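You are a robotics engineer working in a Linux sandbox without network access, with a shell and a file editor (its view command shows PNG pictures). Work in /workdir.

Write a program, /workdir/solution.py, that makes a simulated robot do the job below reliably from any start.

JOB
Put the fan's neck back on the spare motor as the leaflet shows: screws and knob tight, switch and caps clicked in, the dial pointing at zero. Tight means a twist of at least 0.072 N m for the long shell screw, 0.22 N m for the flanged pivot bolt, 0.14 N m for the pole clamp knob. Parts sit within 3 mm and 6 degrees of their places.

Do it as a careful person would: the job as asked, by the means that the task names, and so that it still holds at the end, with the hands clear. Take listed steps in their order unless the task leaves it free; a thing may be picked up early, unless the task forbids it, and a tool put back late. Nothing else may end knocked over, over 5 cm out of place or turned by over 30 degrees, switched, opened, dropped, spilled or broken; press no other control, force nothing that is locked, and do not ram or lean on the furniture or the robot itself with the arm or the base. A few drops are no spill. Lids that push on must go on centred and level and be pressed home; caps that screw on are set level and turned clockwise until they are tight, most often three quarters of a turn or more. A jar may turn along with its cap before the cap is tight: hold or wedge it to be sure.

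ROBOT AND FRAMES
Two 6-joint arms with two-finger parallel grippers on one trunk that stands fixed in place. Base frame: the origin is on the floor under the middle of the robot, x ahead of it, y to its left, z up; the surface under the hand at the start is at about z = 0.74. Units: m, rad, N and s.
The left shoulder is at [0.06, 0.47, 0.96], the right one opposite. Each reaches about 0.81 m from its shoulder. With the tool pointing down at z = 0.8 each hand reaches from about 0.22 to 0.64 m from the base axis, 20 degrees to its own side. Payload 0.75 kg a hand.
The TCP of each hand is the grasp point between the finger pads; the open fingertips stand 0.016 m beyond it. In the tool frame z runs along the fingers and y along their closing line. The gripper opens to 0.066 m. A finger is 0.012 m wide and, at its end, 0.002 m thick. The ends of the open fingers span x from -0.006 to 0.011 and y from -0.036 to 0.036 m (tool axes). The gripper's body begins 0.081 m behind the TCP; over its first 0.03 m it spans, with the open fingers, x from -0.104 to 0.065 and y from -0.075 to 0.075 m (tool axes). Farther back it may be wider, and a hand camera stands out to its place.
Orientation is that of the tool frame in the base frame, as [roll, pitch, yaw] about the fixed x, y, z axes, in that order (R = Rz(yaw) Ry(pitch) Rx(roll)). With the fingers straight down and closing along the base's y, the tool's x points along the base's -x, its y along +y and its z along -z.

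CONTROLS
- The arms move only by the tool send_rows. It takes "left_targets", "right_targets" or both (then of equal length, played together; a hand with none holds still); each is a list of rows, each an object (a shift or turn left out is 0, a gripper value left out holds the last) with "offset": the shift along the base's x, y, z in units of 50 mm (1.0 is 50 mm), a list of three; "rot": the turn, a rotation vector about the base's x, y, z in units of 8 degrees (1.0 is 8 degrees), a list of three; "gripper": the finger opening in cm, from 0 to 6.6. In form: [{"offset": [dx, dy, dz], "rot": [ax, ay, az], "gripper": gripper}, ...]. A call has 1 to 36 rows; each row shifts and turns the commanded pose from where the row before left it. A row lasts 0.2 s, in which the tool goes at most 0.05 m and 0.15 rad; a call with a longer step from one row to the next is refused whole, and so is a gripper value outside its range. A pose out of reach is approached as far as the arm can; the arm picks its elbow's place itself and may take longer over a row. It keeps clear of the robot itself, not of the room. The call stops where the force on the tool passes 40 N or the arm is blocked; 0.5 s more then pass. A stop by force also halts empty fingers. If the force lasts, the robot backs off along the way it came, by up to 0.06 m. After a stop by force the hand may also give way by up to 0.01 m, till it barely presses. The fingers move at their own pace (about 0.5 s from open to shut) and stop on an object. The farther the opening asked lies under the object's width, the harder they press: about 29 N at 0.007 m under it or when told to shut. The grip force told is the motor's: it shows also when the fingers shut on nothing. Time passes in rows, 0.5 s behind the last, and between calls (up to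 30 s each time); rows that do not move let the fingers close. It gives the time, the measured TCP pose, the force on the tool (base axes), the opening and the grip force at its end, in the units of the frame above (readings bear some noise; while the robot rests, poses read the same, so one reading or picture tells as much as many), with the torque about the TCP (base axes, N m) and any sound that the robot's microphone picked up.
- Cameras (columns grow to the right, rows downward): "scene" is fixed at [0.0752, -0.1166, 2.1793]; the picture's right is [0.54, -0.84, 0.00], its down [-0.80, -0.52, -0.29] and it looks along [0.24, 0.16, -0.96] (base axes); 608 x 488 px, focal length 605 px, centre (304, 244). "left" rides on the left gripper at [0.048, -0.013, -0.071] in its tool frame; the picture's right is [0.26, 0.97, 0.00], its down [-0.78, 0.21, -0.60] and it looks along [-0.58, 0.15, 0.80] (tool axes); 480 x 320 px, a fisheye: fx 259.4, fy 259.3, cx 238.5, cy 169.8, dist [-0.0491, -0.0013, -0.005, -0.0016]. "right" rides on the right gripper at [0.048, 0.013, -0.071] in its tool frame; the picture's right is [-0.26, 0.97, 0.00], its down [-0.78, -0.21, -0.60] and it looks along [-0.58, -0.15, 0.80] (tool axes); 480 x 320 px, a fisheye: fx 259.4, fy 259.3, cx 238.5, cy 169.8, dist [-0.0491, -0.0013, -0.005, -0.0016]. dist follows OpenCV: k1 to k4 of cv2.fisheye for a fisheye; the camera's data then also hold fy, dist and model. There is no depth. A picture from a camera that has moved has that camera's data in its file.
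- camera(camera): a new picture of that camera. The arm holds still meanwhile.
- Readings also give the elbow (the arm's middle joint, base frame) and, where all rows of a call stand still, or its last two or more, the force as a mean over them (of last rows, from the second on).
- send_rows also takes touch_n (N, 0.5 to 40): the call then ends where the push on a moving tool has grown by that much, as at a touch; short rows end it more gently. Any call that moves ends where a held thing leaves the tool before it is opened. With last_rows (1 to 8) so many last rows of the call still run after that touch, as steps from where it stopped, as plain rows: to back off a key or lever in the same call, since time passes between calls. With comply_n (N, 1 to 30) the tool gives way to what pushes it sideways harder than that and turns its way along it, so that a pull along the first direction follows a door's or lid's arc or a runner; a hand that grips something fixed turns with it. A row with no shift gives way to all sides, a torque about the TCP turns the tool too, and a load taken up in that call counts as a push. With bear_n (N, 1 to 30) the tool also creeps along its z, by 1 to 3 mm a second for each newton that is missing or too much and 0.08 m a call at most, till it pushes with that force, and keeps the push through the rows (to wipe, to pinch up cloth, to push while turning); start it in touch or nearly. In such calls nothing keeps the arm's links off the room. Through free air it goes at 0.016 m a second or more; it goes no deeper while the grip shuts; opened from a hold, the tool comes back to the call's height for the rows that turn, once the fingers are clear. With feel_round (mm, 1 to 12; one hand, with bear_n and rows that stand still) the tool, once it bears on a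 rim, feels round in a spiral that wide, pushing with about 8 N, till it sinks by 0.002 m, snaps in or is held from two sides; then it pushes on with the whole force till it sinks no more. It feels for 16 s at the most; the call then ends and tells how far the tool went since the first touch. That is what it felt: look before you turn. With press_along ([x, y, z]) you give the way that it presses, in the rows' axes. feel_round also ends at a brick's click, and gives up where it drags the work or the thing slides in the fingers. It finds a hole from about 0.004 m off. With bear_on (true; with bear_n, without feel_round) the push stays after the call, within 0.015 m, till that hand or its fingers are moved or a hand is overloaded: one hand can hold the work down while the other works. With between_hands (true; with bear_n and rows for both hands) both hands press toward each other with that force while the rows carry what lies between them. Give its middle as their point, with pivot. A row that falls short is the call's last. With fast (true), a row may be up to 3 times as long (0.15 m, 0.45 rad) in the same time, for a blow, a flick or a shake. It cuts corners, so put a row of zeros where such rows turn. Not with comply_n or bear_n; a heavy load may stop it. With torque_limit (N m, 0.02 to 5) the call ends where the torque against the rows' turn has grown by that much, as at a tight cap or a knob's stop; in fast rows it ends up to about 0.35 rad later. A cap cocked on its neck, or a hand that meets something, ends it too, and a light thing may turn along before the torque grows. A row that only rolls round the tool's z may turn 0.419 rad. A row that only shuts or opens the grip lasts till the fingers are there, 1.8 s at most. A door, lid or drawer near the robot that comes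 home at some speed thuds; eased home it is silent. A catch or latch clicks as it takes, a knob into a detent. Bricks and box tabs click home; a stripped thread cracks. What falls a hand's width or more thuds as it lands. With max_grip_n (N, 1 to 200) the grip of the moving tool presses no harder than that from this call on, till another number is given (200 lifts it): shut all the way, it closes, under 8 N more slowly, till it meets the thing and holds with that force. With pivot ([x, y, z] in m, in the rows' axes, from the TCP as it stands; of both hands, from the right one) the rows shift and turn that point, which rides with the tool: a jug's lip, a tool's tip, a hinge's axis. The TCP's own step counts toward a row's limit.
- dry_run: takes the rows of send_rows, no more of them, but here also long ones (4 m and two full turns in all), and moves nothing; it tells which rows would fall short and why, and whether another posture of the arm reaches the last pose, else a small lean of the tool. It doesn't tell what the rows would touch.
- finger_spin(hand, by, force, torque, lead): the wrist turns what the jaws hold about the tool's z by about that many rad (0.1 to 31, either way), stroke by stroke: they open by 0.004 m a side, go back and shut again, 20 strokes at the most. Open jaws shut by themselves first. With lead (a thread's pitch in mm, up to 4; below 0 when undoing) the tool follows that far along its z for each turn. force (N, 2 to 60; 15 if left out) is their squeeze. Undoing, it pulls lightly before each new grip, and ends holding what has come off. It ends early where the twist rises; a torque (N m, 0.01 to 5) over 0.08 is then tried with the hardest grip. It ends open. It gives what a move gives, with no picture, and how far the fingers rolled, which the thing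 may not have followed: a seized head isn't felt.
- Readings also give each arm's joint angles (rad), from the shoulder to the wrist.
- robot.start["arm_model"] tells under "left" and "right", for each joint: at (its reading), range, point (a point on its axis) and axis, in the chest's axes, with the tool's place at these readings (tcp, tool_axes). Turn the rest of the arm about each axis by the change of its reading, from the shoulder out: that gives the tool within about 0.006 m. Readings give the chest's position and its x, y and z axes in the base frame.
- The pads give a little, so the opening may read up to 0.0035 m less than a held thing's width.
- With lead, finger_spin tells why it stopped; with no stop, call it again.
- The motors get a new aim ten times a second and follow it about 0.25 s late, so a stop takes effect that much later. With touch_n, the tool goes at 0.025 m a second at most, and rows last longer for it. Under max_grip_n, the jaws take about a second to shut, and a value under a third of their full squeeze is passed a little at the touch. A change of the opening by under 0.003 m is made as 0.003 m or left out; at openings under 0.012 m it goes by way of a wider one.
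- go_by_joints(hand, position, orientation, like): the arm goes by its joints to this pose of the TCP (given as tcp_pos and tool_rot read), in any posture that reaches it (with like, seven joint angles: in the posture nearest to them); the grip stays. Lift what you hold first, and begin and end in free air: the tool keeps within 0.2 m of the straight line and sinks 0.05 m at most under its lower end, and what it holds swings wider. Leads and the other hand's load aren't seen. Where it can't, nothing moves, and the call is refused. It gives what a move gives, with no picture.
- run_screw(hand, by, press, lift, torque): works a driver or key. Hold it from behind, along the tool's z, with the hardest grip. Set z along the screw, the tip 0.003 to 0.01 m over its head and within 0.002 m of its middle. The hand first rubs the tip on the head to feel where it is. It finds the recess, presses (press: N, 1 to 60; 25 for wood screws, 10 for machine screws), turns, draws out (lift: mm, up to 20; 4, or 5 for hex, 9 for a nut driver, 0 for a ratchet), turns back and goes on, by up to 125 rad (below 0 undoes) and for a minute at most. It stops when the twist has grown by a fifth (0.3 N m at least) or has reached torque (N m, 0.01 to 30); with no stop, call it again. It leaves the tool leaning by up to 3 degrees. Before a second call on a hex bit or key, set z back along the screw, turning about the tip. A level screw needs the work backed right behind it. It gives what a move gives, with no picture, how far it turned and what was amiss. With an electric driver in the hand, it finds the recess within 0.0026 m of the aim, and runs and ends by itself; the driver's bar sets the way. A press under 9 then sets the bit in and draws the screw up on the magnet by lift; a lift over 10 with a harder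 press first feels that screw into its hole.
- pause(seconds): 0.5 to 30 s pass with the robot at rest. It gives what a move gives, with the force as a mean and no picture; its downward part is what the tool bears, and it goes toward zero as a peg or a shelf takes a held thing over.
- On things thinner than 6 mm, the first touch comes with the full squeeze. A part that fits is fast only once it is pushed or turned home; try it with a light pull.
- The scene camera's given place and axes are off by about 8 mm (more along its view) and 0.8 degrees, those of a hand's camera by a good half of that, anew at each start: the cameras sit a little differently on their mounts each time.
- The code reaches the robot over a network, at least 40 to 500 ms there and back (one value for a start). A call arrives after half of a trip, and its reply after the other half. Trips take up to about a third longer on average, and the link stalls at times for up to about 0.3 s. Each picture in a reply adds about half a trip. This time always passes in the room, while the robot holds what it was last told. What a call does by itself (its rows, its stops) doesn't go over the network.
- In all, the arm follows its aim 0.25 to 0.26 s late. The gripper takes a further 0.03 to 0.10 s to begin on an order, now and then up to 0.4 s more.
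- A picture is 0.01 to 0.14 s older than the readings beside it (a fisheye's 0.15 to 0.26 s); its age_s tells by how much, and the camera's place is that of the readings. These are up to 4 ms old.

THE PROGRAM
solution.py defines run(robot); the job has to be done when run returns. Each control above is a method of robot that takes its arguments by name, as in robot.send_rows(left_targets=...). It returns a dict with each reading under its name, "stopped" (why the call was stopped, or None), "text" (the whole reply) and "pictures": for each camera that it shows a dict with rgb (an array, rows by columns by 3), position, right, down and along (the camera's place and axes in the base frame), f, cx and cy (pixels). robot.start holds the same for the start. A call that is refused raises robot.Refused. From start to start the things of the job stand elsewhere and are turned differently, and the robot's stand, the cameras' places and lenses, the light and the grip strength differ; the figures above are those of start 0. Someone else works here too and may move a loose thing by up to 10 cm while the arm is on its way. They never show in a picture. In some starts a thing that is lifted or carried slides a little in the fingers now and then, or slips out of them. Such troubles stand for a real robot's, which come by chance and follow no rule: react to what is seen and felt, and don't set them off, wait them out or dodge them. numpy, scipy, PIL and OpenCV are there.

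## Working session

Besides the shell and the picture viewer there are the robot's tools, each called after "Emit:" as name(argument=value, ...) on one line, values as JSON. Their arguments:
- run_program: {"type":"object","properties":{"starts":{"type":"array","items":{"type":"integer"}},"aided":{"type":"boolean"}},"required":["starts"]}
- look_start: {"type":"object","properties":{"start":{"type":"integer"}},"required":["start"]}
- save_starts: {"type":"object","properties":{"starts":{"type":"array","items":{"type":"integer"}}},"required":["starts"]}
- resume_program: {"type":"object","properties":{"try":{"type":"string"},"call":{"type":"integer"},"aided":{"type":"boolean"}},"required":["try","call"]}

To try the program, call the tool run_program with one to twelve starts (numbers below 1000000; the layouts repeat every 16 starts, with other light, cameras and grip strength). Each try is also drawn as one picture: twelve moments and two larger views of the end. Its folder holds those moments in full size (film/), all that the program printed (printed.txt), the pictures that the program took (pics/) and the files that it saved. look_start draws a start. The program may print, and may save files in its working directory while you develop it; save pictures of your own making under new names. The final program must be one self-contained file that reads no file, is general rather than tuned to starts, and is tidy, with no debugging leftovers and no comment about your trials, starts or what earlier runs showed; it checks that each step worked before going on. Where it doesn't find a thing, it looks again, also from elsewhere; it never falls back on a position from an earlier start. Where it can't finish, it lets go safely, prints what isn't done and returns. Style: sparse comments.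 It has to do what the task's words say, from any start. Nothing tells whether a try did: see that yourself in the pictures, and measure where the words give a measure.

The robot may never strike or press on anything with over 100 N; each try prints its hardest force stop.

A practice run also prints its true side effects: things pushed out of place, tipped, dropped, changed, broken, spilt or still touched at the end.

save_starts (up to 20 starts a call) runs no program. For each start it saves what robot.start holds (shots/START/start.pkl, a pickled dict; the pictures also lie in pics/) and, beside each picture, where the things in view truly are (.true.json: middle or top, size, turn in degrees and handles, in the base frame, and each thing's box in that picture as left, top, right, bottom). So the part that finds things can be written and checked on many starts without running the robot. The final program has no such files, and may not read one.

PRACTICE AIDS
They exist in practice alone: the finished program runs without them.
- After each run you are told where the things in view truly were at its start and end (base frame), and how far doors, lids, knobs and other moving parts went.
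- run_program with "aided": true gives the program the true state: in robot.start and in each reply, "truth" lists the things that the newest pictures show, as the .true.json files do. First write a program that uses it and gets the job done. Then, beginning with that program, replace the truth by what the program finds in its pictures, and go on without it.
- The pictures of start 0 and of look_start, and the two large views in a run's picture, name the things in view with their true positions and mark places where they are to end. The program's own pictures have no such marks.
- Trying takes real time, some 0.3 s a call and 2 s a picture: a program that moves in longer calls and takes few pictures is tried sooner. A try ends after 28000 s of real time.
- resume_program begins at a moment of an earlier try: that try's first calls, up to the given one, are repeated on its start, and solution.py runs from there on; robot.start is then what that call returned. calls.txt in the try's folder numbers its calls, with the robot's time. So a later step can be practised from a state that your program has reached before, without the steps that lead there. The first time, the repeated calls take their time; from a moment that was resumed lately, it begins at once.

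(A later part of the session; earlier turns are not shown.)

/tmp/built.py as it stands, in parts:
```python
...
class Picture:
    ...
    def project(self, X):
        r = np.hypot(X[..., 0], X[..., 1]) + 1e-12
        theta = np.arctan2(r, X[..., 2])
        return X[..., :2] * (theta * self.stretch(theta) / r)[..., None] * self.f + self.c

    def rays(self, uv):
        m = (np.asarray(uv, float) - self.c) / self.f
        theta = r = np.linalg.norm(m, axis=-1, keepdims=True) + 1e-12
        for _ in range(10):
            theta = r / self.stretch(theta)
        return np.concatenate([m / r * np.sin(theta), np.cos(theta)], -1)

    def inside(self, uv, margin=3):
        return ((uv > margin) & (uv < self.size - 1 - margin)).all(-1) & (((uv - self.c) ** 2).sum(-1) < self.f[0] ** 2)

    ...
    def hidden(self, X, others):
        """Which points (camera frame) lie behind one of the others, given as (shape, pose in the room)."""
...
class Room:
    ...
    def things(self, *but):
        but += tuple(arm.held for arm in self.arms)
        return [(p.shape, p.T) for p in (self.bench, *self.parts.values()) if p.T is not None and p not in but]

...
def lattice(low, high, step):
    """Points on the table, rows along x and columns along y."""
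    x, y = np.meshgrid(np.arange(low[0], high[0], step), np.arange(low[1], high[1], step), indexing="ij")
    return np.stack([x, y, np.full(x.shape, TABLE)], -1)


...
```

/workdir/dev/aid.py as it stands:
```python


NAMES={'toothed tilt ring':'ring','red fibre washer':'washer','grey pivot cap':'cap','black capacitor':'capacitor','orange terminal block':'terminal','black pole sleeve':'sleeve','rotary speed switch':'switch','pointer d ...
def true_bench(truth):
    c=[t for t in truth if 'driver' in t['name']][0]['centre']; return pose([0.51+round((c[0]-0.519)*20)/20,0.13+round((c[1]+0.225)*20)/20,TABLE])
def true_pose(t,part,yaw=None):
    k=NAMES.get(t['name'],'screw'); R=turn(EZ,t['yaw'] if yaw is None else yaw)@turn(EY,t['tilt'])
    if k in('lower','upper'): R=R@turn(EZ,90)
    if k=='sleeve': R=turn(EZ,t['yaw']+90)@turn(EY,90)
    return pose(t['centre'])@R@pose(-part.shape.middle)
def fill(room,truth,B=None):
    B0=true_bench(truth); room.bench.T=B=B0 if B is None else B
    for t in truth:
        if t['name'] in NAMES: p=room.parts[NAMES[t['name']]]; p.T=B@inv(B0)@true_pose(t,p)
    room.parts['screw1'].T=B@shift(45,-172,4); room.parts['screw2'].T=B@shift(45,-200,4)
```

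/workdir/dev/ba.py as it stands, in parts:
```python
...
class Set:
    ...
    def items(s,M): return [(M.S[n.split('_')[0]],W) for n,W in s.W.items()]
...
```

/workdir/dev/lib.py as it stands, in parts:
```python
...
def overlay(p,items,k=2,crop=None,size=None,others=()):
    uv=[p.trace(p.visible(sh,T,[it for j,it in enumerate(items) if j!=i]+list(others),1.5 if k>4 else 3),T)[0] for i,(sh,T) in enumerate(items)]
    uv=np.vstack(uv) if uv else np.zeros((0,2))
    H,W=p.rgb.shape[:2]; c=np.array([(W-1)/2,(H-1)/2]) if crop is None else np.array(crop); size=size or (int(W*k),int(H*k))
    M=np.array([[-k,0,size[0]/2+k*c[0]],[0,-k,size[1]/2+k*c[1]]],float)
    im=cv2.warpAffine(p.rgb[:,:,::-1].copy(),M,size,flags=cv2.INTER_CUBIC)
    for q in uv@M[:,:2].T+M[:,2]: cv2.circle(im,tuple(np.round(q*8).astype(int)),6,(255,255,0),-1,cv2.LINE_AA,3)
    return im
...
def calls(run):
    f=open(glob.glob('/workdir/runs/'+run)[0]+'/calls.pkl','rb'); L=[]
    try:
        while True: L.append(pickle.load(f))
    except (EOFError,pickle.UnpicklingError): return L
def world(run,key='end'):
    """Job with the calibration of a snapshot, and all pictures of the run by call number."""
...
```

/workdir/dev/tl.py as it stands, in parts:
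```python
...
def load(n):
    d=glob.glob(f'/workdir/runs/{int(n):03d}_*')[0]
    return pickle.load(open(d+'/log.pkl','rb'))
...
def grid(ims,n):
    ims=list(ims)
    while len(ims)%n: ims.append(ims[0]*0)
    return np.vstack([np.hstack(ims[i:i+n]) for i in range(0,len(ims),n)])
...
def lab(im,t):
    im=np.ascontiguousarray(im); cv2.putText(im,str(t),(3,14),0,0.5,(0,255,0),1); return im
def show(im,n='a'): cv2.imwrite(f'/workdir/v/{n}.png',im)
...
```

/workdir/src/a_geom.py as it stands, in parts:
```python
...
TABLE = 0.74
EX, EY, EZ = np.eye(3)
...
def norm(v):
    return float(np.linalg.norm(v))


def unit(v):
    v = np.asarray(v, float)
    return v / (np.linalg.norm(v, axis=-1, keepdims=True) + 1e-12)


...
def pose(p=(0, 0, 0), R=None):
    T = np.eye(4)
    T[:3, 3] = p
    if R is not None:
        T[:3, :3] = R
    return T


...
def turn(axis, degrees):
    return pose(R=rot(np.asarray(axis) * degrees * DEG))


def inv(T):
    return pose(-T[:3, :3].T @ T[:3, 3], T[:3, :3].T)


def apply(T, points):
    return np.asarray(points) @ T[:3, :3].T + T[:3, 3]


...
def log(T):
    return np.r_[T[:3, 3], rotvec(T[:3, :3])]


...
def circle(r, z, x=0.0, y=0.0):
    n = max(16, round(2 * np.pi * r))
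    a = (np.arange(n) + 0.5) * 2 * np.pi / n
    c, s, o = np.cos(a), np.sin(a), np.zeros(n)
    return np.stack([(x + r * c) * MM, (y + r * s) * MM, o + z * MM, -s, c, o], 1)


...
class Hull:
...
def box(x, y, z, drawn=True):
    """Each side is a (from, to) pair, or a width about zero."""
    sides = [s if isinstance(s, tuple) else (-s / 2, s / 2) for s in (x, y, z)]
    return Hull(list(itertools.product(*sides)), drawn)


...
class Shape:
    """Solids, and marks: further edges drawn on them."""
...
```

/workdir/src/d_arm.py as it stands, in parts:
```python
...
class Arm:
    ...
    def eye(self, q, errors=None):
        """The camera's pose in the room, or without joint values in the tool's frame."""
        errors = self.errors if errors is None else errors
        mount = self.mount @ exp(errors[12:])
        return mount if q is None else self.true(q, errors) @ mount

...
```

Emit:
run_program(starts=[44,45,46,47], aided=true)

```text
start 44: the program ran to its end; ended at 184 s after 85 calls; force stops 0; side effects: none; picture: runs/022_start44/film.png
truly, at the start (base frame, m): toothed tilt ring middle [0.296, -0.024, 0.744], turned 44.0 degrees; lower neck shell middle [0.415, 0.333, 0.757], turned -118.0 degrees; black capacitor middle [0.49, -0.031, 0.755], turned -98.0 degrees; orange terminal block middle [0.303, 0.2, 0.752], turned 54.0 degrees; black pole sleeve middle [0.628, 0.032, 0.756], turned -171.0 degrees; upper neck shell middle [0.361, 0.579, 0.758], turned -83.0 degrees; red fibre washer middle [0.38, -0.013, 0.742], turned -93.0 degrees; rotary speed switch middle [0.498, 0.118, 0.754], turned 153.0 degrees; flanged pivot bolt middle [0.321, 0.035, 0.749], turned -100.0 degrees; grey pivot cap middle [0.442,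 -0.158, 0.747], turned -40.0 degrees; pointer dial middle [0.404, -0.072, 0.751], turned -119.0 degrees; rubber cord bush middle [0.403, -0.266, 0.749], turned -106.0 degrees; pole clamp knob middle [0.638, -0.11, 0.753], turned -64.0 degrees; yellow cross screwdriver middle [0.519, -0.175, 0.848], turned 83.0 degrees
truly, at the end (base frame, m): toothed tilt ring middle [0.296, -0.024, 0.744], turned 44.0 degrees; lower neck shell middle [0.415, 0.333, 0.757], turned -118.0 degrees; black capacitor middle [0.49, -0.031, 0.755], turned -98.0 degrees; orange terminal block middle [0.303, 0.2, 0.752], turned 54.0 degrees; black pole sleeve middle [0.628, 0.032, 0.756], turned -171.0 degrees; upper neck shell middle [0.361, 0.579, 0.758], turned -83.0 degrees; red fibre washer middle [0.38, -0.013, 0.742], turned -93.0 degrees; rotary speed switch middle [0.498, 0.118, 0.754], turned 153.0 degrees; flanged pivot bolt middle [0.321, 0.035, 0.749], turned -100.0 degrees; grey pivot cap middle [0.442, -0.158, 0.747], turned -40.0 degrees; pointer dial middle [0.404, -0.072, 0.751], turned -119.0 degrees; rubber cord bush middle [0.403, -0.266, 0.749], turned -106.0 degrees; pole clamp knob middle [0.638, -0.11, 0.753], turned -64.0 degrees; new propeller middle [0.368, -0.566, 0.757], turned -40.0 degrees; black guard pin middle [0.392, -0.76, 0.876], turned -90.0 degrees; leaflet middle [0.656, 0.563, 0.873], turned -88.0 degrees

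start 45: the program ran to its end; ended at 148 s after 85 calls; force stops 1, the hardest at 55 N; side effects: none; picture: runs/022_start45/film.png
truly, at the start (base frame, m): toothed tilt ring middle [0.695, -0.307, 0.744], turned -5.0 degrees; lower neck shell middle [0.494, 0.167, 0.757], turned -82.0 degrees; black capacitor middle [0.384, -0.395, 0.755], turned 152.0 degrees; orange terminal block middle [0.328, 0.12, 0.752], turned 139.0 degrees; black pole sleeve middle [0.663, -0.205, 0.756], turned -48.0 degrees; upper neck shell middle [0.404, 0.382, 0.758], turned 144.0 degrees; red fibre washer middle [0.334, -0.329, 0.742], turned -103.0 degrees; rotary speed switch middle [0.484, -0.085, 0.754], turned -2.0 degrees; flanged pivot bolt middle [0.66, -0.266, 0.747], turned -81.0 degrees; grey pivot cap middle [0.385, -0.243, 0.747], turned 70.0 degrees; pointer dial middle [0.501, -0.264, 0.751], turned 38.0 degrees; rubber cord bush middle [0.521, -0.136, 0.749], turned 126.0 degrees; pole clamp knob middle [0.482, -0.19, 0.753], turned 154.0 degrees; yellow cross screwdriver middle [0.519, -0.325, 0.848], turned 83.0 degrees
truly, at the end (base frame, m): toothed tilt ring middle [0.695, -0.307, 0.744], turned -5.0 degrees; lower neck shell middle [0.494, 0.167, 0.757], turned -82.0 degrees; black capacitor middle [0.384, -0.395, 0.755], turned 152.0 degrees; orange terminal block middle [0.328, 0.12, 0.752], turned 139.0 degrees; black pole sleeve middle [0.663, -0.205, 0.756], turned -48.0 degrees; upper neck shell middle [0.404, 0.382, 0.758], turned 144.0 degrees; red fibre washer middle [0.334, -0.329, 0.742], turned -103.0 degrees; rotary speed switch middle [0.484, -0.085, 0.754], turned -2.0 degrees; flanged pivot bolt middle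 [0.66, -0.266, 0.747], turned -81.0 degrees; grey pivot cap middle [0.385, -0.243, 0.747], turned 70.0 degrees; pointer dial middle [0.501, -0.264, 0.751], turned 38.0 degrees; rubber cord bush middle [0.521, -0.136, 0.749], turned 126.0 degrees; pole clamp knob middle [0.482, -0.19, 0.753], turned 154.0 degrees; yellow cross screwdriver middle [0.519, -0.325, 0.848], turned 83.0 degrees; new propeller middle [0.368, -0.716, 0.757], turned -40.0 degrees

start 46: the program ran to its end; ended at 153 s after 86 calls; force stops 0; side effects: none; picture: runs/022_start46/film.png
truly, at the start (base frame, m): toothed tilt ring middle [0.347, -0.323, 0.744], turned 141.0 degrees; lower neck shell middle [0.423, 0.301, 0.757], turned 161.0 degrees; black capacitor middle [0.568, 0.009, 0.755], turned 92.0 degrees; orange terminal block middle [0.289, 0.163, 0.752], turned 127.0 degrees; black pole sleeve middle [0.448, -0.385, 0.756], turned 113.0 degrees; upper neck shell middle [0.472, 0.559, 0.758], turned -120.0 degrees; red fibre washer middle [0.443, -0.14, 0.742], turned -83.0 degrees; rotary speed switch middle [0.473, 0.048, 0.754], turned -173.0 degrees; flanged pivot bolt middle [0.405, -0.259, 0.747], turned -166.0 degrees; grey pivot cap middle [0.268, -0.076, 0.747], turned -19.0 degrees; pointer dial middle [0.424, -0.085, 0.751], turned -84.0 degrees; rubber cord bush middle [0.519, 0.004, 0.749], turned 130.0 degrees; pole clamp knob middle [0.65, -0.16, 0.753], turned 57.0 degrees; yellow cross screwdriver middle [0.519, -0.225, 0.848], turned 83.0 degrees
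truly, at the end (base frame, m): toothed tilt ring middle [0.347, -0.323, 0.744], turned 141.0 degrees; lower neck shell middle [0.423, 0.301, 0.757], turned 161.0 degrees; black capacitor middle [0.568, 0.009, 0.755], turned 92.0 degrees; orange terminal block middle [0.289, 0.163, 0.752], turned 127.0 degrees; black pole sleeve middle [0.448, -0.385, 0.756], turned 113.0 degrees; upper neck shell middle [0.472, 0.559, 0.758], turned -120.0 degrees; red fibre washer middle [0.443, -0.14, 0.742], turned -83.0 degrees; rotary speed switch middle [0.473, 0.048, 0.754], turned -173.0 degrees; flanged pivot bolt middle [0.405, -0.259, 0.747], turned -166.0 degrees; grey pivot cap middle [0.268, -0.076, 0.747], turned -19.0 degrees; pointer dial middle [0.424, -0.085, 0.751], turned -84.0 degrees; rubber cord bush middle [0.519, 0.004, 0.749], turned 130.0 degrees; pole clamp knob middle [0.65, -0.16, 0.753], turned 57.0 degrees; new propeller middle [0.368, -0.616, 0.757], turned -40.0 degrees; yellow cross screwdriver middle [0.519, -0.225, 0.848], turned 83.0 degrees; black guard pin middle [0.391, -0.81, 0.876], turned -90.0 degrees

start 47: the program ran to its end; ended at 182 s after 86 calls; force stops 0; side effects: none; picture: runs/022_start47/film.png
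truly, at the start (base frame, m): toothed tilt ring middle [0.386, -0.28, 0.744], turned -112.0 degrees; lower neck shell middle [0.445, 0.368, 0.757], turned -53.0 degrees; black capacitor middle [0.381, 0.058, 0.755], turned 163.0 degrees; orange terminal block middle [0.383, -0.027, 0.752], turned 95.0 degrees; black pole sleeve middle [0.26, 0.284, 0.756], turned -175.0 degrees; upper neck shell middle [0.329, 0.558, 0.758], turned 104.0 degrees; red fibre washer middle [0.307, -0.085, 0.742], turned -62.0 degrees; rotary speed switch middle [0.451, 0.046, 0.754], turned -146.0 degrees; long shell screw middle [0.505, 0.008, 0.766], turned -90.0 degrees; long shell screw middle [0.505, -0.02, 0.766], turned -90.0 degrees; flanged pivot bolt middle [0.542, -0.093, 0.747], turned 16.0 degrees; grey pivot cap middle [0.367, -0.108, 0.747], turned 79.0 degrees; pointer dial middle [0.428, -0.107, 0.751], turned -122.0 degrees; rubber cord bush middle [0.29, 0.116, 0.749], turned -1.0 degrees; pole clamp knob middle [0.531, -0.16, 0.753], turned 46.0 degrees; yellow cross screwdriver middle [0.469, -0.175, 0.848], turned 83.0 degrees
truly, at the end (base frame, m): toothed tilt ring middle [0.386, -0.28, 0.744], turned -112.0 degrees; lower neck shell middle [0.445, 0.368, 0.757], turned -53.0 degrees; black capacitor middle [0.381, 0.058, 0.755], turned 163.0 degrees; orange terminal block middle [0.383, -0.027, 0.752], turned 95.0 degrees; black pole sleeve middle [0.26, 0.284, 0.756], turned -175.0 degrees; upper neck shell middle [0.329, 0.558, 0.758], turned 104.0 degrees; red fibre washer middle [0.307, -0.085, 0.742], turned -62.0 degrees; rotary speed switch middle [0.451, 0.046, 0.754], turned -146.0 degrees; flanged pivot bolt middle [0.542, -0.093, 0.747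], turned 16.0 degrees; grey pivot cap middle [0.367, -0.108, 0.747], turned 79.0 degrees; pointer dial middle [0.428, -0.107, 0.751], turned -122.0 degrees; rubber cord bush middle [0.29, 0.116, 0.749], turned -1.0 degrees; pole clamp knob middle [0.531, -0.16, 0.753], turned 46.0 degrees; new propeller middle [0.318, -0.566, 0.757], turned -40.0 degrees; black guard pin middle [0.341, -0.76, 0.876], turned -90.0 degrees; yellow cross screwdriver middle [0.469, -0.175, 0.848], turned 83.0 degrees
```

```bash
cd /workdir/runs; for d in 021_* 022_*; do echo $d $(grep -h "fingers" $d/log.txt | awk '{print $4}') cal $(grep -h " cal " $d/log.txt | awk '{print $4}') $(grep -c rank $d/log.txt) $(grep -h "TROUBLE\|TEXT" $d/log.txt | cut -c1-150 | head -2) $(grep "STEP end" $d/log.txt); done; du -sh .; df -h . | tail -1
```

```text
021_start32 0.39 0.44 0.44 0.48 cal 6 6 18 86 138s STEP end real 103 cpu 4
021_start33 0.27 0.39 0.44 0.40 cal 6 6 18 85 144s STEP end real 116 cpu 4
021_start34 0.40 0.37 0.41 0.44 cal 6 6 18 85 157s STEP end real 126 cpu 4
021_start35 0.36 0.41 0.50 0.51 cal 6 6 18 88 178s STEP end real 133 cpu 4
021_start36 0.40 0.40 0.45 0.50 cal 6 6 18 86 146s STEP end real 111 cpu 4
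021_start37 0.40 0.43 0.39 0.36 cal 6 6 18 85 184s STEP end real 143 cpu 4
021_start38 0.27 0.28 0.40 0.42 cal 6 6 18 87 180s STEP end real 130 cpu 4
021_start39 0.31 0.30 0.45 0.46 cal 6 6 18 87 148s STEP end real 112 cpu 4
021_start40 0.42 0.36 0.46 0.48 cal 6 6 18 86 162s STEP end real 118 cpu 4
021_start41 0.37 0.38 0.46 0.45 cal 6 6 18 85 160s STEP end real 128 cpu 4
021_start42 0.42 0.43 0.44 0.42 cal 6 6 18 86 161s STEP end real 125 cpu 4
021_start43 0.38 0.42 0.44 0.50 cal 6 6 18 86 154s STEP end real 123 cpu 4
022_start44 0.35 0.39 0.44 0.49 cal 6 6 18 85 182s STEP end real 159 cpu 4
022_start45 0.43 0.41 0.44 0.44 cal 5 6 17 78 135s TEXT stopped in row 7 (left hand): the force on the tool passed its limit at 55 N (the readings are from after the stop); the commanded pose i 78 135s TROUBLE the left arm was stopped 85 148s STEP end real 141 cpu 4
022_start46 0.46 0.47 0.50 0.48 cal 6 6 18 86 153s STEP end real 139 cpu 4
022_start47 0.42 0.43 0.44 0.42 cal 6 6 18 86 181s STEP end real 157 cpu 4
1.1G	.
/dev/vda        252G  2.6G   79G   4% /
```

```bash
cd /workdir/dev; export OMP_NUM_THREADS=1 OPENBLAS_NUM_THREADS=1; grep "TEXT" ../runs/022_start45/log.txt; cat > p3.py <<'E'
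from lib import *
L=calls('022_start45')
for n,name,k,r in L[72:80]:
    if 'clock' in r: print(n,name,r['left_tcp_pos'],r['left_tool_rot'],r['left_contact_force'],r['left_elbow'],r['left_joint angles'],len(k.get('left_targets',[])))
job,P=world('022_start45')
for s in range(32,48):
    S=pickle.load(open(glob.glob(f'/workdir/runs/02[12]_start{s}')[0]+'/state_end.pkl','rb')); B=S['bench']
    print(s,B[:2,3],[(t['name'][:9],(np.array(t['centre'])).round(3).tolist(),t['yaw'],t.get('size')) for t in S['truth'] if 'leaf' in t['name']])
print([t for t in S['truth'] if t['name'] not in NAMES])
show(grid([lab(overlay(P[n],[(job.bench.shape,job.bench.T)],1),n) for n in sorted(P)[-9:]],3))
E
python p3.py
```

```text
78 135s TEXT stopped in row 7 (left hand): the force on the tool passed its limit at 55 N (the readings are from after the stop); the commanded pose is now the measured one
72 send_rows [0.4531, 0.4213, 0.9178] [-2.978, -0.571, 0.665] [11.6, -5.9, -3.0] [0.1579, 0.4279, 1.2471] [0.403, 0.159, 0.0, 1.988, -0.712, 0.991, -1.627] 26
73 go_by_joints [0.4529, 0.4215, 0.9179] [-2.978, -0.573, 0.663] [12.0, -6.4, -2.5] [0.1569, 0.4291, 1.2471] [0.403, 0.157, 0.0, 1.99, -0.714, 0.99, -1.627] 0
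75 send_rows [0.3308, 0.6606, 0.8964] [-2.984, -0.4, 0.803] [15.5, -4.8, -0.7] [0.0869, 0.483, 1.264] [-0.442, -0.098, 0.0, 2.339, -0.494, 0.637, -2.388] 10
76 go_by_joints [0.3309, 0.6607, 0.8964] [-2.99, -0.403, 0.806] [11.1, -7.6, 1.8] [0.0869, 0.483, 1.264] [-0.443, -0.098, 0.0, 2.34, -0.492, 0.632, -2.388] 0
78 send_rows [0.4947, 0.6751, 0.9328] [2.862, -0.349, 1.335] [2.9, 0.0, 6.4] [0.175, 0.518, 1.2389] [-0.398, 0.225, 0.0, 1.78, -0.157, 0.712, -2.157] 7
79 send_rows [0.4458, 0.5852, 0.9158] [-2.815, -0.084, -1.697] [17.2, -3.7, 1.1] [0.1441, 0.506, 1.2522] [-0.405, 0.106, 0.0, 1.977, 0.316, 0.838, 0.866] 36
32 [0.51 0.13] [('leaflet', [0.703, 0.499, 0.873], -81.0, [0.42, 0.193, 0.265])]
33 [0.51 0.13] [('leaflet', [0.663, 0.468, 0.873], -89.0, [0.42, 0.193, 0.265])]
34 [0.51 0.23] [('leaflet', [0.769, 0.545, 0.873], -90.0, [0.42, 0.193, 0.265])]
35 [0.46 0.28] [('leaflet', [0.613, 0.643, 0.873], -92.0, [0.42, 0.193, 0.265])]
36 [0.51 0.33] []
37 [0.51 0.13] [('leaflet', [0.76, 0.457, 0.873], -85.0, [0.42, 0.193, 0.265])]
38 [0.46 0.28] [('leaflet', [0.656, 0.647, 0.873], -102.0, [0.42, 0.193, 0.265])]
39 [0.51 0.23] [('leaflet', [0.706, 0.608, 0.873], -80.0, [0.42, 0.193, 0.265])]
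40 [0.51 0.23] [('leaflet', [0.674, 0.61, 0.873], -96.0, [0.42, 0.193, 0.265])]
41 [0.46 0.28] [('leaflet', [0.68, 0.601, 0.873], -100.0, [0.42, 0.193, 0.265])]
42 [0.51 0.08] [('leaflet', [0.674, 0.445, 0.873], -82.0, [0.42, 0.193, 0.265])]
43 [0.51 0.28] [('leaflet', [0.762, 0.606, 0.873], -91.0, [0.42, 0.193, 0.265])]
44 [0.51 0.18] [('leaflet', [0.656, 0.563, 0.873], -88.0, [0.42, 0.193, 0.265])]
45 [0.51 0.03] [('leaflet', [0.737, 0.38, 0.873], -98.0, [0.42, 0.193, 0.265])]
46 [0.51 0.13] [('leaflet', [0.716, 0.443, 0.873], -90.0, [0.42, 0.193, 0.265])]
47 [0.46 0.18] [('leaflet', [0.739, -0.71, 0.873], -90.0, [0.42, 0.193, 0.265])]
[{'name': 'black guard pin', 'centre': [0.341, -0.76, 0.876], 'size': [0.015, 0.015, 0.026], 'yaw': -90.0, 'tilt': 0, 'foot_top_z': [0.863, 0.888]}, {'name': 'leaflet', 'centre': [0.739, -0.71, 0.873], 'size': [0.42, 0.193, 0.265], 'yaw': -90.0, 'tilt': 0, 'foot_top_z': [0.74, 1.005]}, {'name': 'yellow cross screwdriver', 'centre': [0.469, -0.175, 0.848], 'size': [0.204, 0.034, 0.031], 'yaw': 83.0, 'tilt': 86, 'foot_top_z': [0.745, 0.951], 'handles': [[0.469, -0.179, 0.904]]}, {'name': 'long shell screw', 'centre': [0.505, 0.008, 0.766], 'size': [0.009, 0.009, 0.044], 'yaw': -90.0, 'tilt': 0, 'foot_top_z': [0.744, 0.788]}, {'name': 'long shell screw', 'centre': [0.505, -0.02, 0.766], 'size': [0.009, 0.009, 0.044], 'yaw': -90.0, 'tilt': 0, 'foot_top_z': [0.744, 0.788]}, {'name': 'new propeller', 'centre': [0.318, -0.566, 0.757], 'size': [0.174, 0.185, 0.034], 'yaw': -40.0, 'tilt': 0, 'foot_top_z': [0.74, 0.774]}]
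```

View /workdir/v/a.png

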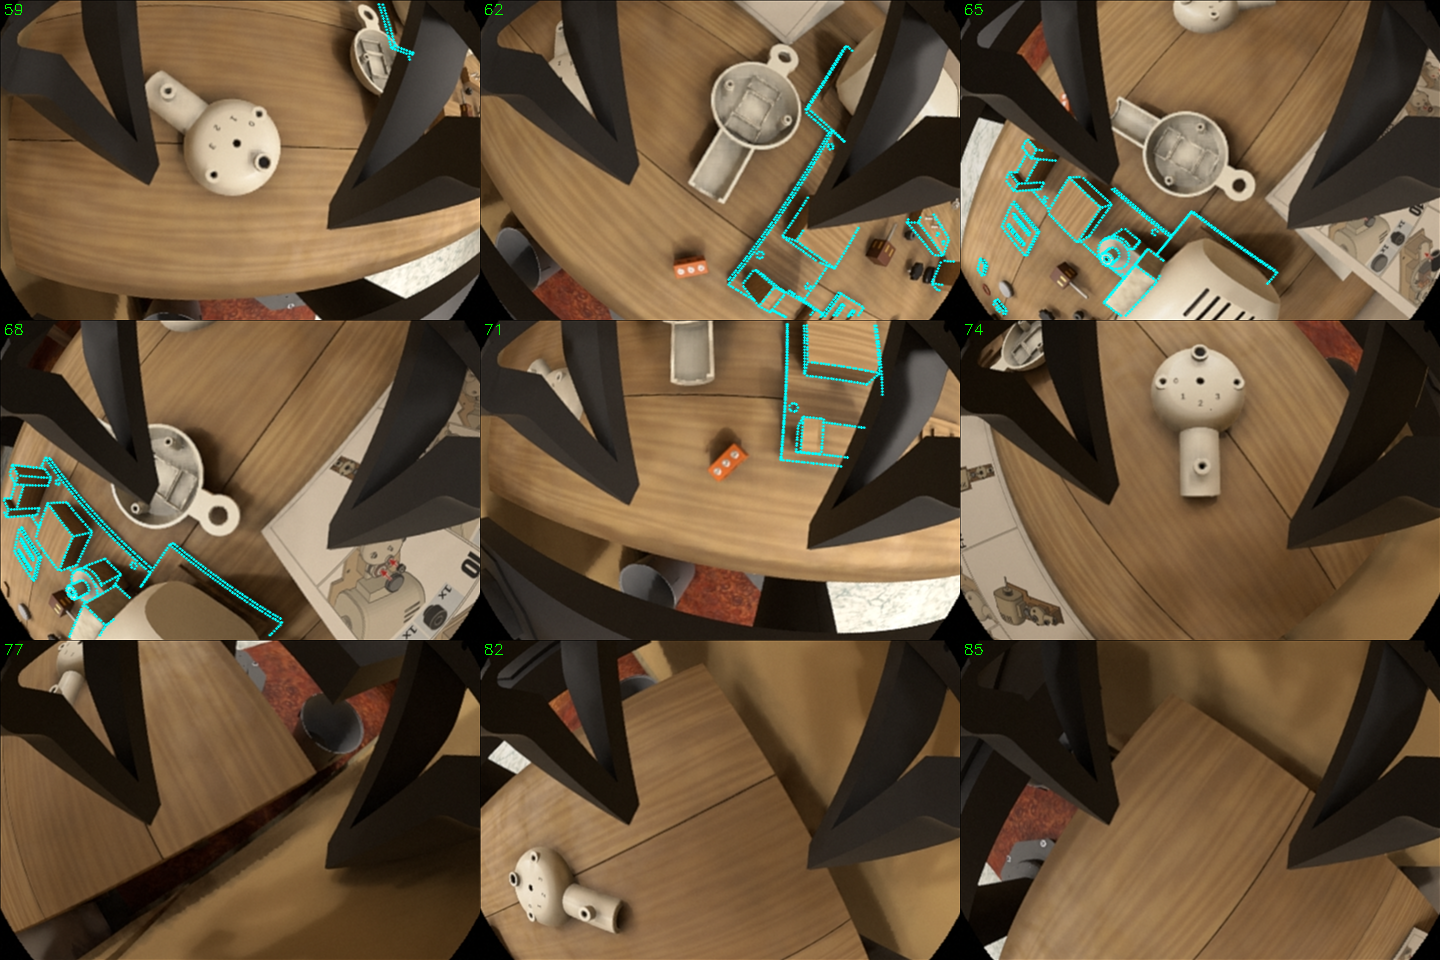

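```bash
cd /workdir/dev; export OMP_NUM_THREADS=1 OPENBLAS_NUM_THREADS=1; cat >> lib.py <<'E'
def rec(s):
    job,P=world(f'02[12]_start{s}'); job.truth=pickle.load(open(glob.glob(f'/workdir/runs/02[12]_start{s}')[0]+'/state_end.pkl','rb'))['truth']; return job,list(P.values())
E
cat > p4.py <<'E'
from lib import *
ims=[]
for s in map(int,sys.argv[1:]):
    job,P=rec(s); B=job.bench.T[:2,3]; G=lattice(B+(-.45,-1.05),B+(.45,.85),0.0014)[::-1,::-1]; best=np.zeros(G.shape[:2]); im=np.zeros(G.shape,'u1')
    for p in P:
        X=apply(inv(p.T),G); uv=p.project(X).astype('f4'); w=p.inside(uv,5)/np.linalg.norm(X,axis=-1)**3*(p.T[2,3]-TABLE)
        h=p.hidden(X[::4,::4].reshape(-1,3),job.things()).reshape(X[::4,::4].shape[:2]); w*=1-0.99*cv2.resize(cv2.dilate(h.astype('u1'),np.ones((3,3))),w.shape[::-1])
        m=w>best; im[m]=cv2.remap(p.rgb,uv,None,1)[m][:,::-1]; best=np.maximum(best,w)
    Q=lambda x,y:(int((.85-y)/.0014),int((.45-x)/.0014))
    for y in np.arange(-1,.81,.1): cv2.putText(im,'|%.1f'%y,Q(-.43,y),0,.4,(0,255,0))
    for x in np.arange(-.4,.41,.1): cv2.putText(im,'_%.1f'%x,Q(x,.85),0,.4,(0,255,0))
    for x in np.arange(-.4,.41,.1):
        for y in np.arange(-1,.81,.1): cv2.circle(im,Q(x,y),1,(0,255,0),-1)
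    ims.append(im)
show(np.vstack(ims))
E
python p4.py 45 35
```

```text
(no output)
```

View /workdir/v/a.png

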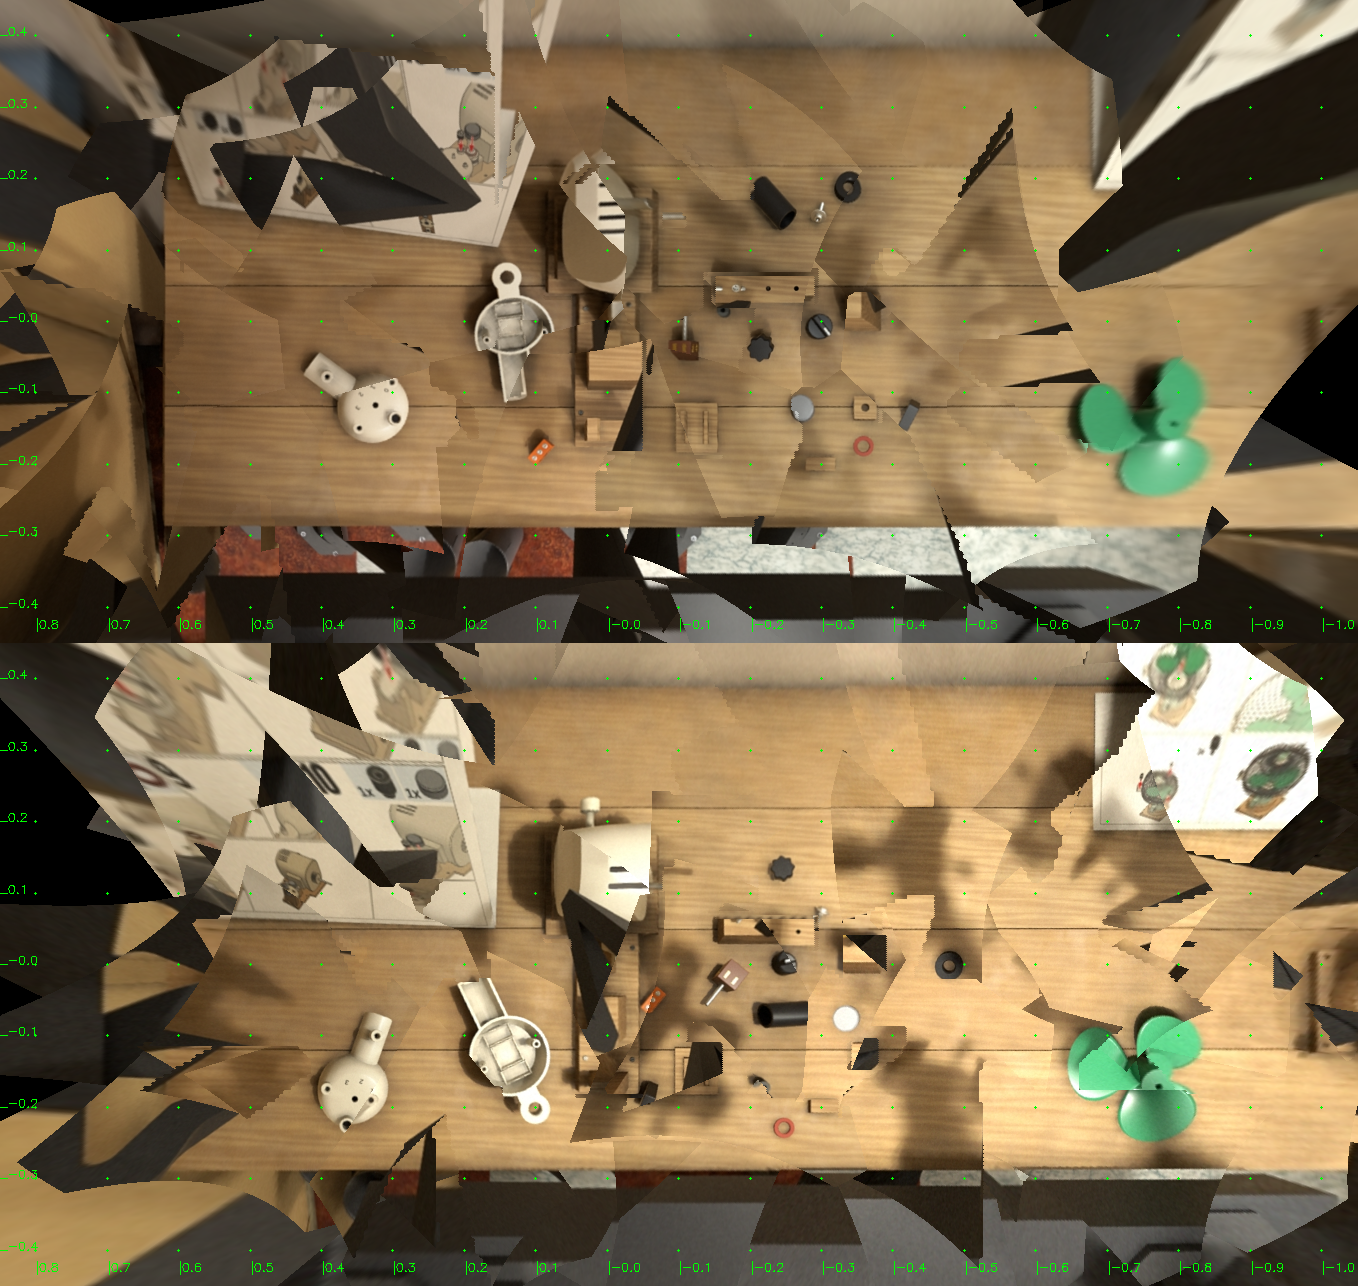

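```bash
cd /workdir/dev; export OMP_NUM_THREADS=1 OPENBLAS_NUM_THREADS=1
cat > p5.py <<'E'
from lib import *
job,P=world('022_start45'); p=P[77]
for uv in ((100,290),(200,228),(300,158)):
    r=p.T[:3,:3]@p.rays(np.array([479,319])-uv); print('wall',p.T[:3,3]-r*p.T[2,3]/r[2]-job.bench.T[:3,3])
ims=[]
for s in (45,35,33,40):
    job,P=rec(s); t=[t for t in job.truth if 'leaf' in t['name']][0]
    L=pose([*t['centre'][:2],TABLE])@turn(EZ,t['yaw']+90)
    leaf=Shape([Hull([(x,y,z) for y in(-210,210) for x,z in((-96.5,0),(-93,0),(39,265),(42,265))]),box(193,420,(0,3))])
    plate=Shape([box((-100,150),1200,(740,800))])
    def best(X): return max(P,key=lambda p:unit(X-p.T[:3,3])@p.T[:3,2]-0.3*norm(X-p.T[:3,3]))
    for X in (np.array([0.1,0,.8]),apply(L,[0,-.15,.15]),np.array([0.06,.47,.85])): ims.append(overlay(best(X),[(leaf,L),(plate,np.eye(4))],1))
show(grid(ims,3))
E
python p5.py
```

```text
wall [ 0.44  0.7  -0.74]
wall [-0.08  0.66 -0.74]
wall [-0.56  0.62 -0.74]
```

View /workdir/v/a.png

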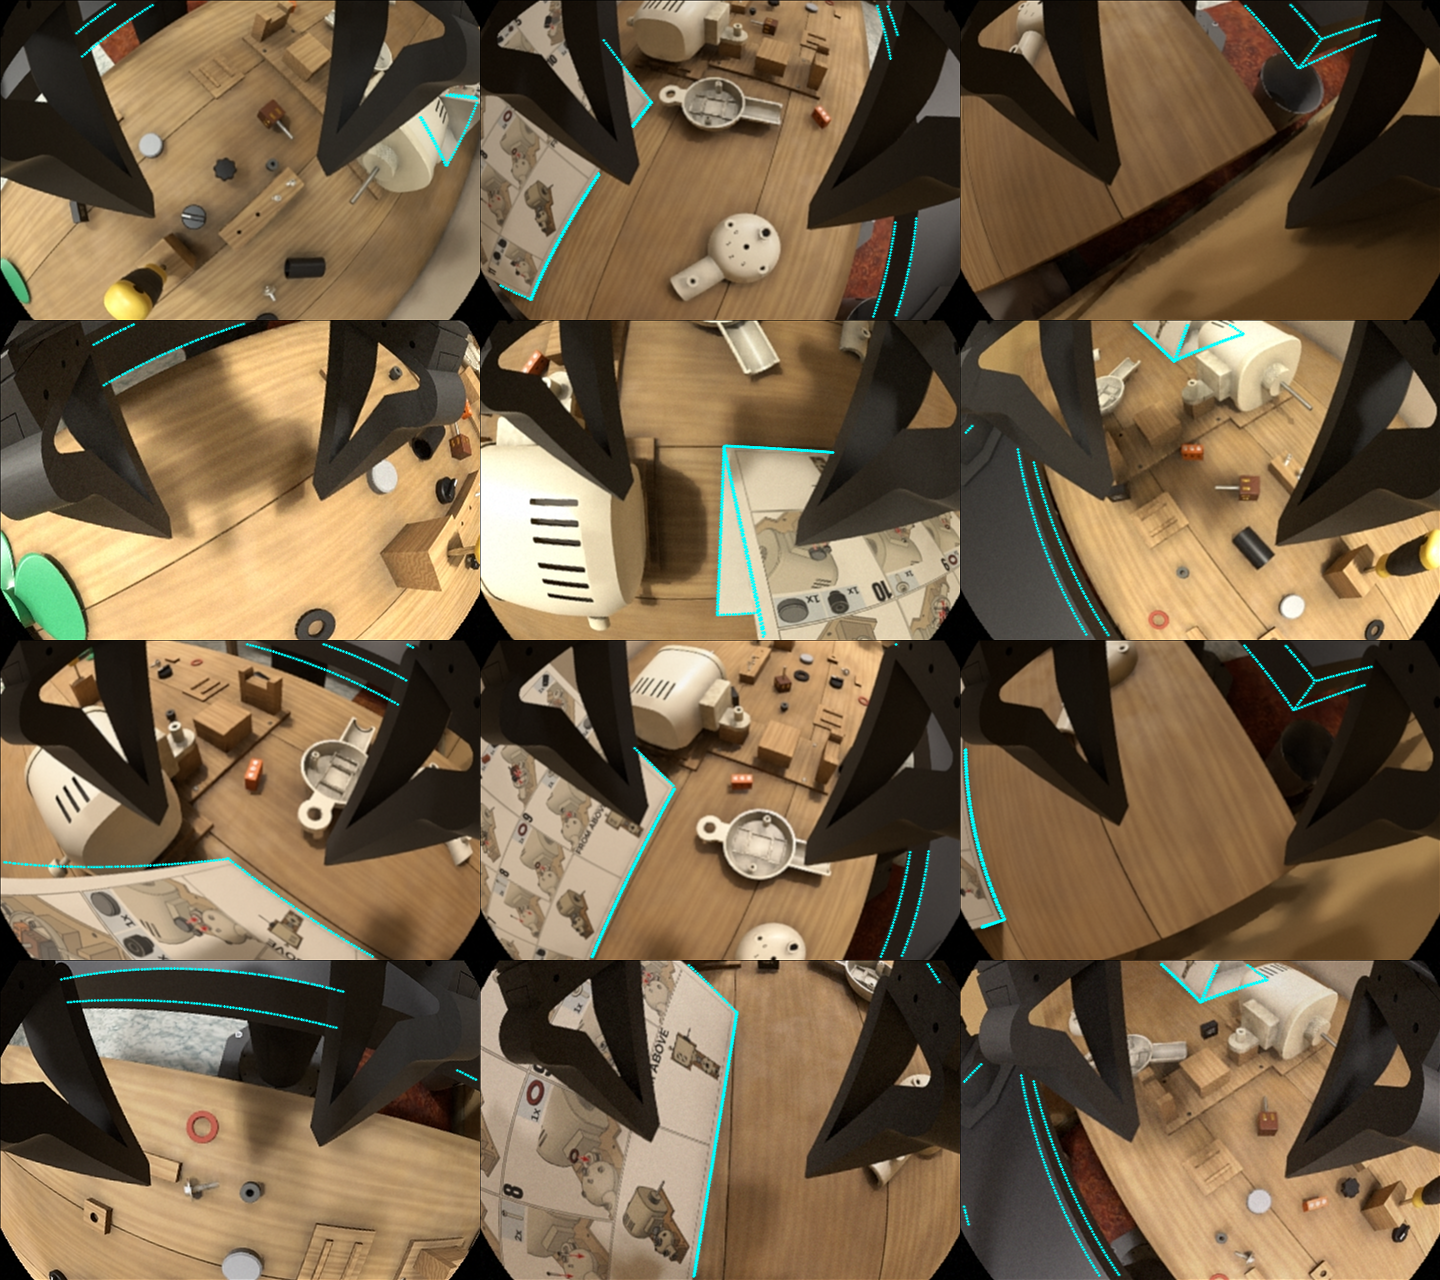

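```bash
cd /workdir/dev; export OMP_NUM_THREADS=1 OPENBLAS_NUM_THREADS=1
cat > p6.py <<'E'
from lib import *
C={}; ims=[]
for s in range(32,48):
    job,P=rec(s); fixed=job.things(); fill(job,job.truth); B=job.bench.T[:2,3]; G=lattice(B+(-.28,-.6),B+(.05,.6),0.01).reshape(-1,3)
    for i,p in enumerate(P):
        X=apply(inv(p.T),G); uv=p.project(X); ok=p.inside(uv)&(np.linalg.norm(X,axis=1)<.5); ok[ok]=~p.hidden(X[ok],fixed)
        if ok.sum()<50: continue
        L=np.log(cv2.GaussianBlur(p.light,(0,0),0.8)+0.002); u=uv[ok].astype(int); L=L-np.median(L[u[:,1],u[:,0]],0)
        F=np.stack([L[...,0]-L[...,1],L[...,2]-L[...,1],L[...,1]],-1); F[...,:2]-=np.median(F[u[:,1],u[:,0],:2],0)
        C.setdefault('wood',[]).extend(F[u[::25,1],u[::25,0]])
        for k,part in job.parts.items():
            if 'screw' in k: continue
            m=apply(part.T,part.shape.middle+{'ring':[.014,0,0],'washer':[.011,0,0],'switch':[0,0,-.016],'dial':[0,.011,0],'knob':[0,0,.01],'bush':[.005,0,0]}.get(k,0)); X=apply(inv(p.T),m[None]); v=p.project(X)
            if p.inside(v)[0] and norm(X)<.4 and not p.hidden(X,fixed)[0] and k!='bolt': C.setdefault(k,[]).append(F[int(v[0,1]+.5),int(v[0,0]+.5)])
        if (s*7+i)%37==0 and i>7: ims+=[p.rgb[::-1,::-1,::-1],np.clip(128+np.stack([F[...,1]*120,F[...,2]*0,F[...,0]*120],-1),0,255).astype('u1')[::-1,::-1]]
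for k,v in C.items(): print(k,len(v),*np.percentile(v,[3,25,50,75,97],axis=0).T)
show(cv2.resize(grid(ims[:16],4),None,fx=.8,fy=.8,interpolation=3))
E
python p6.py
```

```text
wood 16317 [-0.36 -0.04 -0.    0.04  0.18] [-0.23 -0.06  0.    0.06  0.53] [-2.39 -0.38 -0.    0.27  0.77]
lower 97 [-0.49 -0.43 -0.4  -0.36 -0.3 ] [0.37 0.51 0.56 0.62 0.71] [-0.08  0.77  0.97  1.17  1.44]
sleeve 89 [-0.44 -0.41 -0.35 -0.3  -0.15] [0.35 0.58 0.66 0.7  0.75] [-3.52 -2.76 -1.96 -1.19 -0.38]
capacitor 80 [-0.45 -0.35 -0.28 -0.17 -0.01] [0.15 0.44 0.54 0.67 0.76] [-3.14 -2.45 -1.97 -1.39  0.54]
dial 116 [-0.47 -0.41 -0.38 -0.33 -0.2 ] [0.48 0.64 0.68 0.71 0.77] [-4.07 -2.83 -2.05 -1.07  0.14]
ring 97 [-0.45 -0.41 -0.37 -0.3  -0.21] [0.48 0.62 0.67 0.72 0.76] [-3.45 -2.68 -1.97 -0.84  0.13]
washer 98 [0.02 0.78 0.86 0.95 1.07] [0.09 0.18 0.21 0.26 0.33] [-3.12 -1.32 -0.96 -0.84 -0.49]
bush 101 [-0.42 -0.37 -0.31 -0.22 -0.08] [0.13 0.38 0.47 0.56 0.64] [-3.08 -2.05 -1.54 -0.84 -0.36]
cap 109 [-0.48 -0.46 -0.45 -0.44 -0.4 ] [0.67 0.73 0.75 0.76 0.78] [-0.33  0.36  0.59  0.79  1.25]
terminal 113 [-0.21  0.16  0.42  0.88  1.29] [-1.55 -0.69 -0.05  0.29  0.57] [-2.41 -0.78 -0.06  0.43  0.94]
knob 88 [-0.43 -0.37 -0.33 -0.3  -0.23] [0.52 0.6  0.65 0.67 0.73] [-3.39 -2.84 -2.45 -2.06 -0.1 ]
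switch 125 [-0.28  0.12  0.39  0.53  0.66] [-0.75 -0.22  0.02  0.25  0.59] [-2.59 -1.63 -1.1  -0.44  0.92]
upper 64 [-0.45 -0.4  -0.35 -0.31 -0.21] [0.3  0.44 0.5  0.54 0.6 ] [-0.18  0.78  0.99  1.17  1.55]
```

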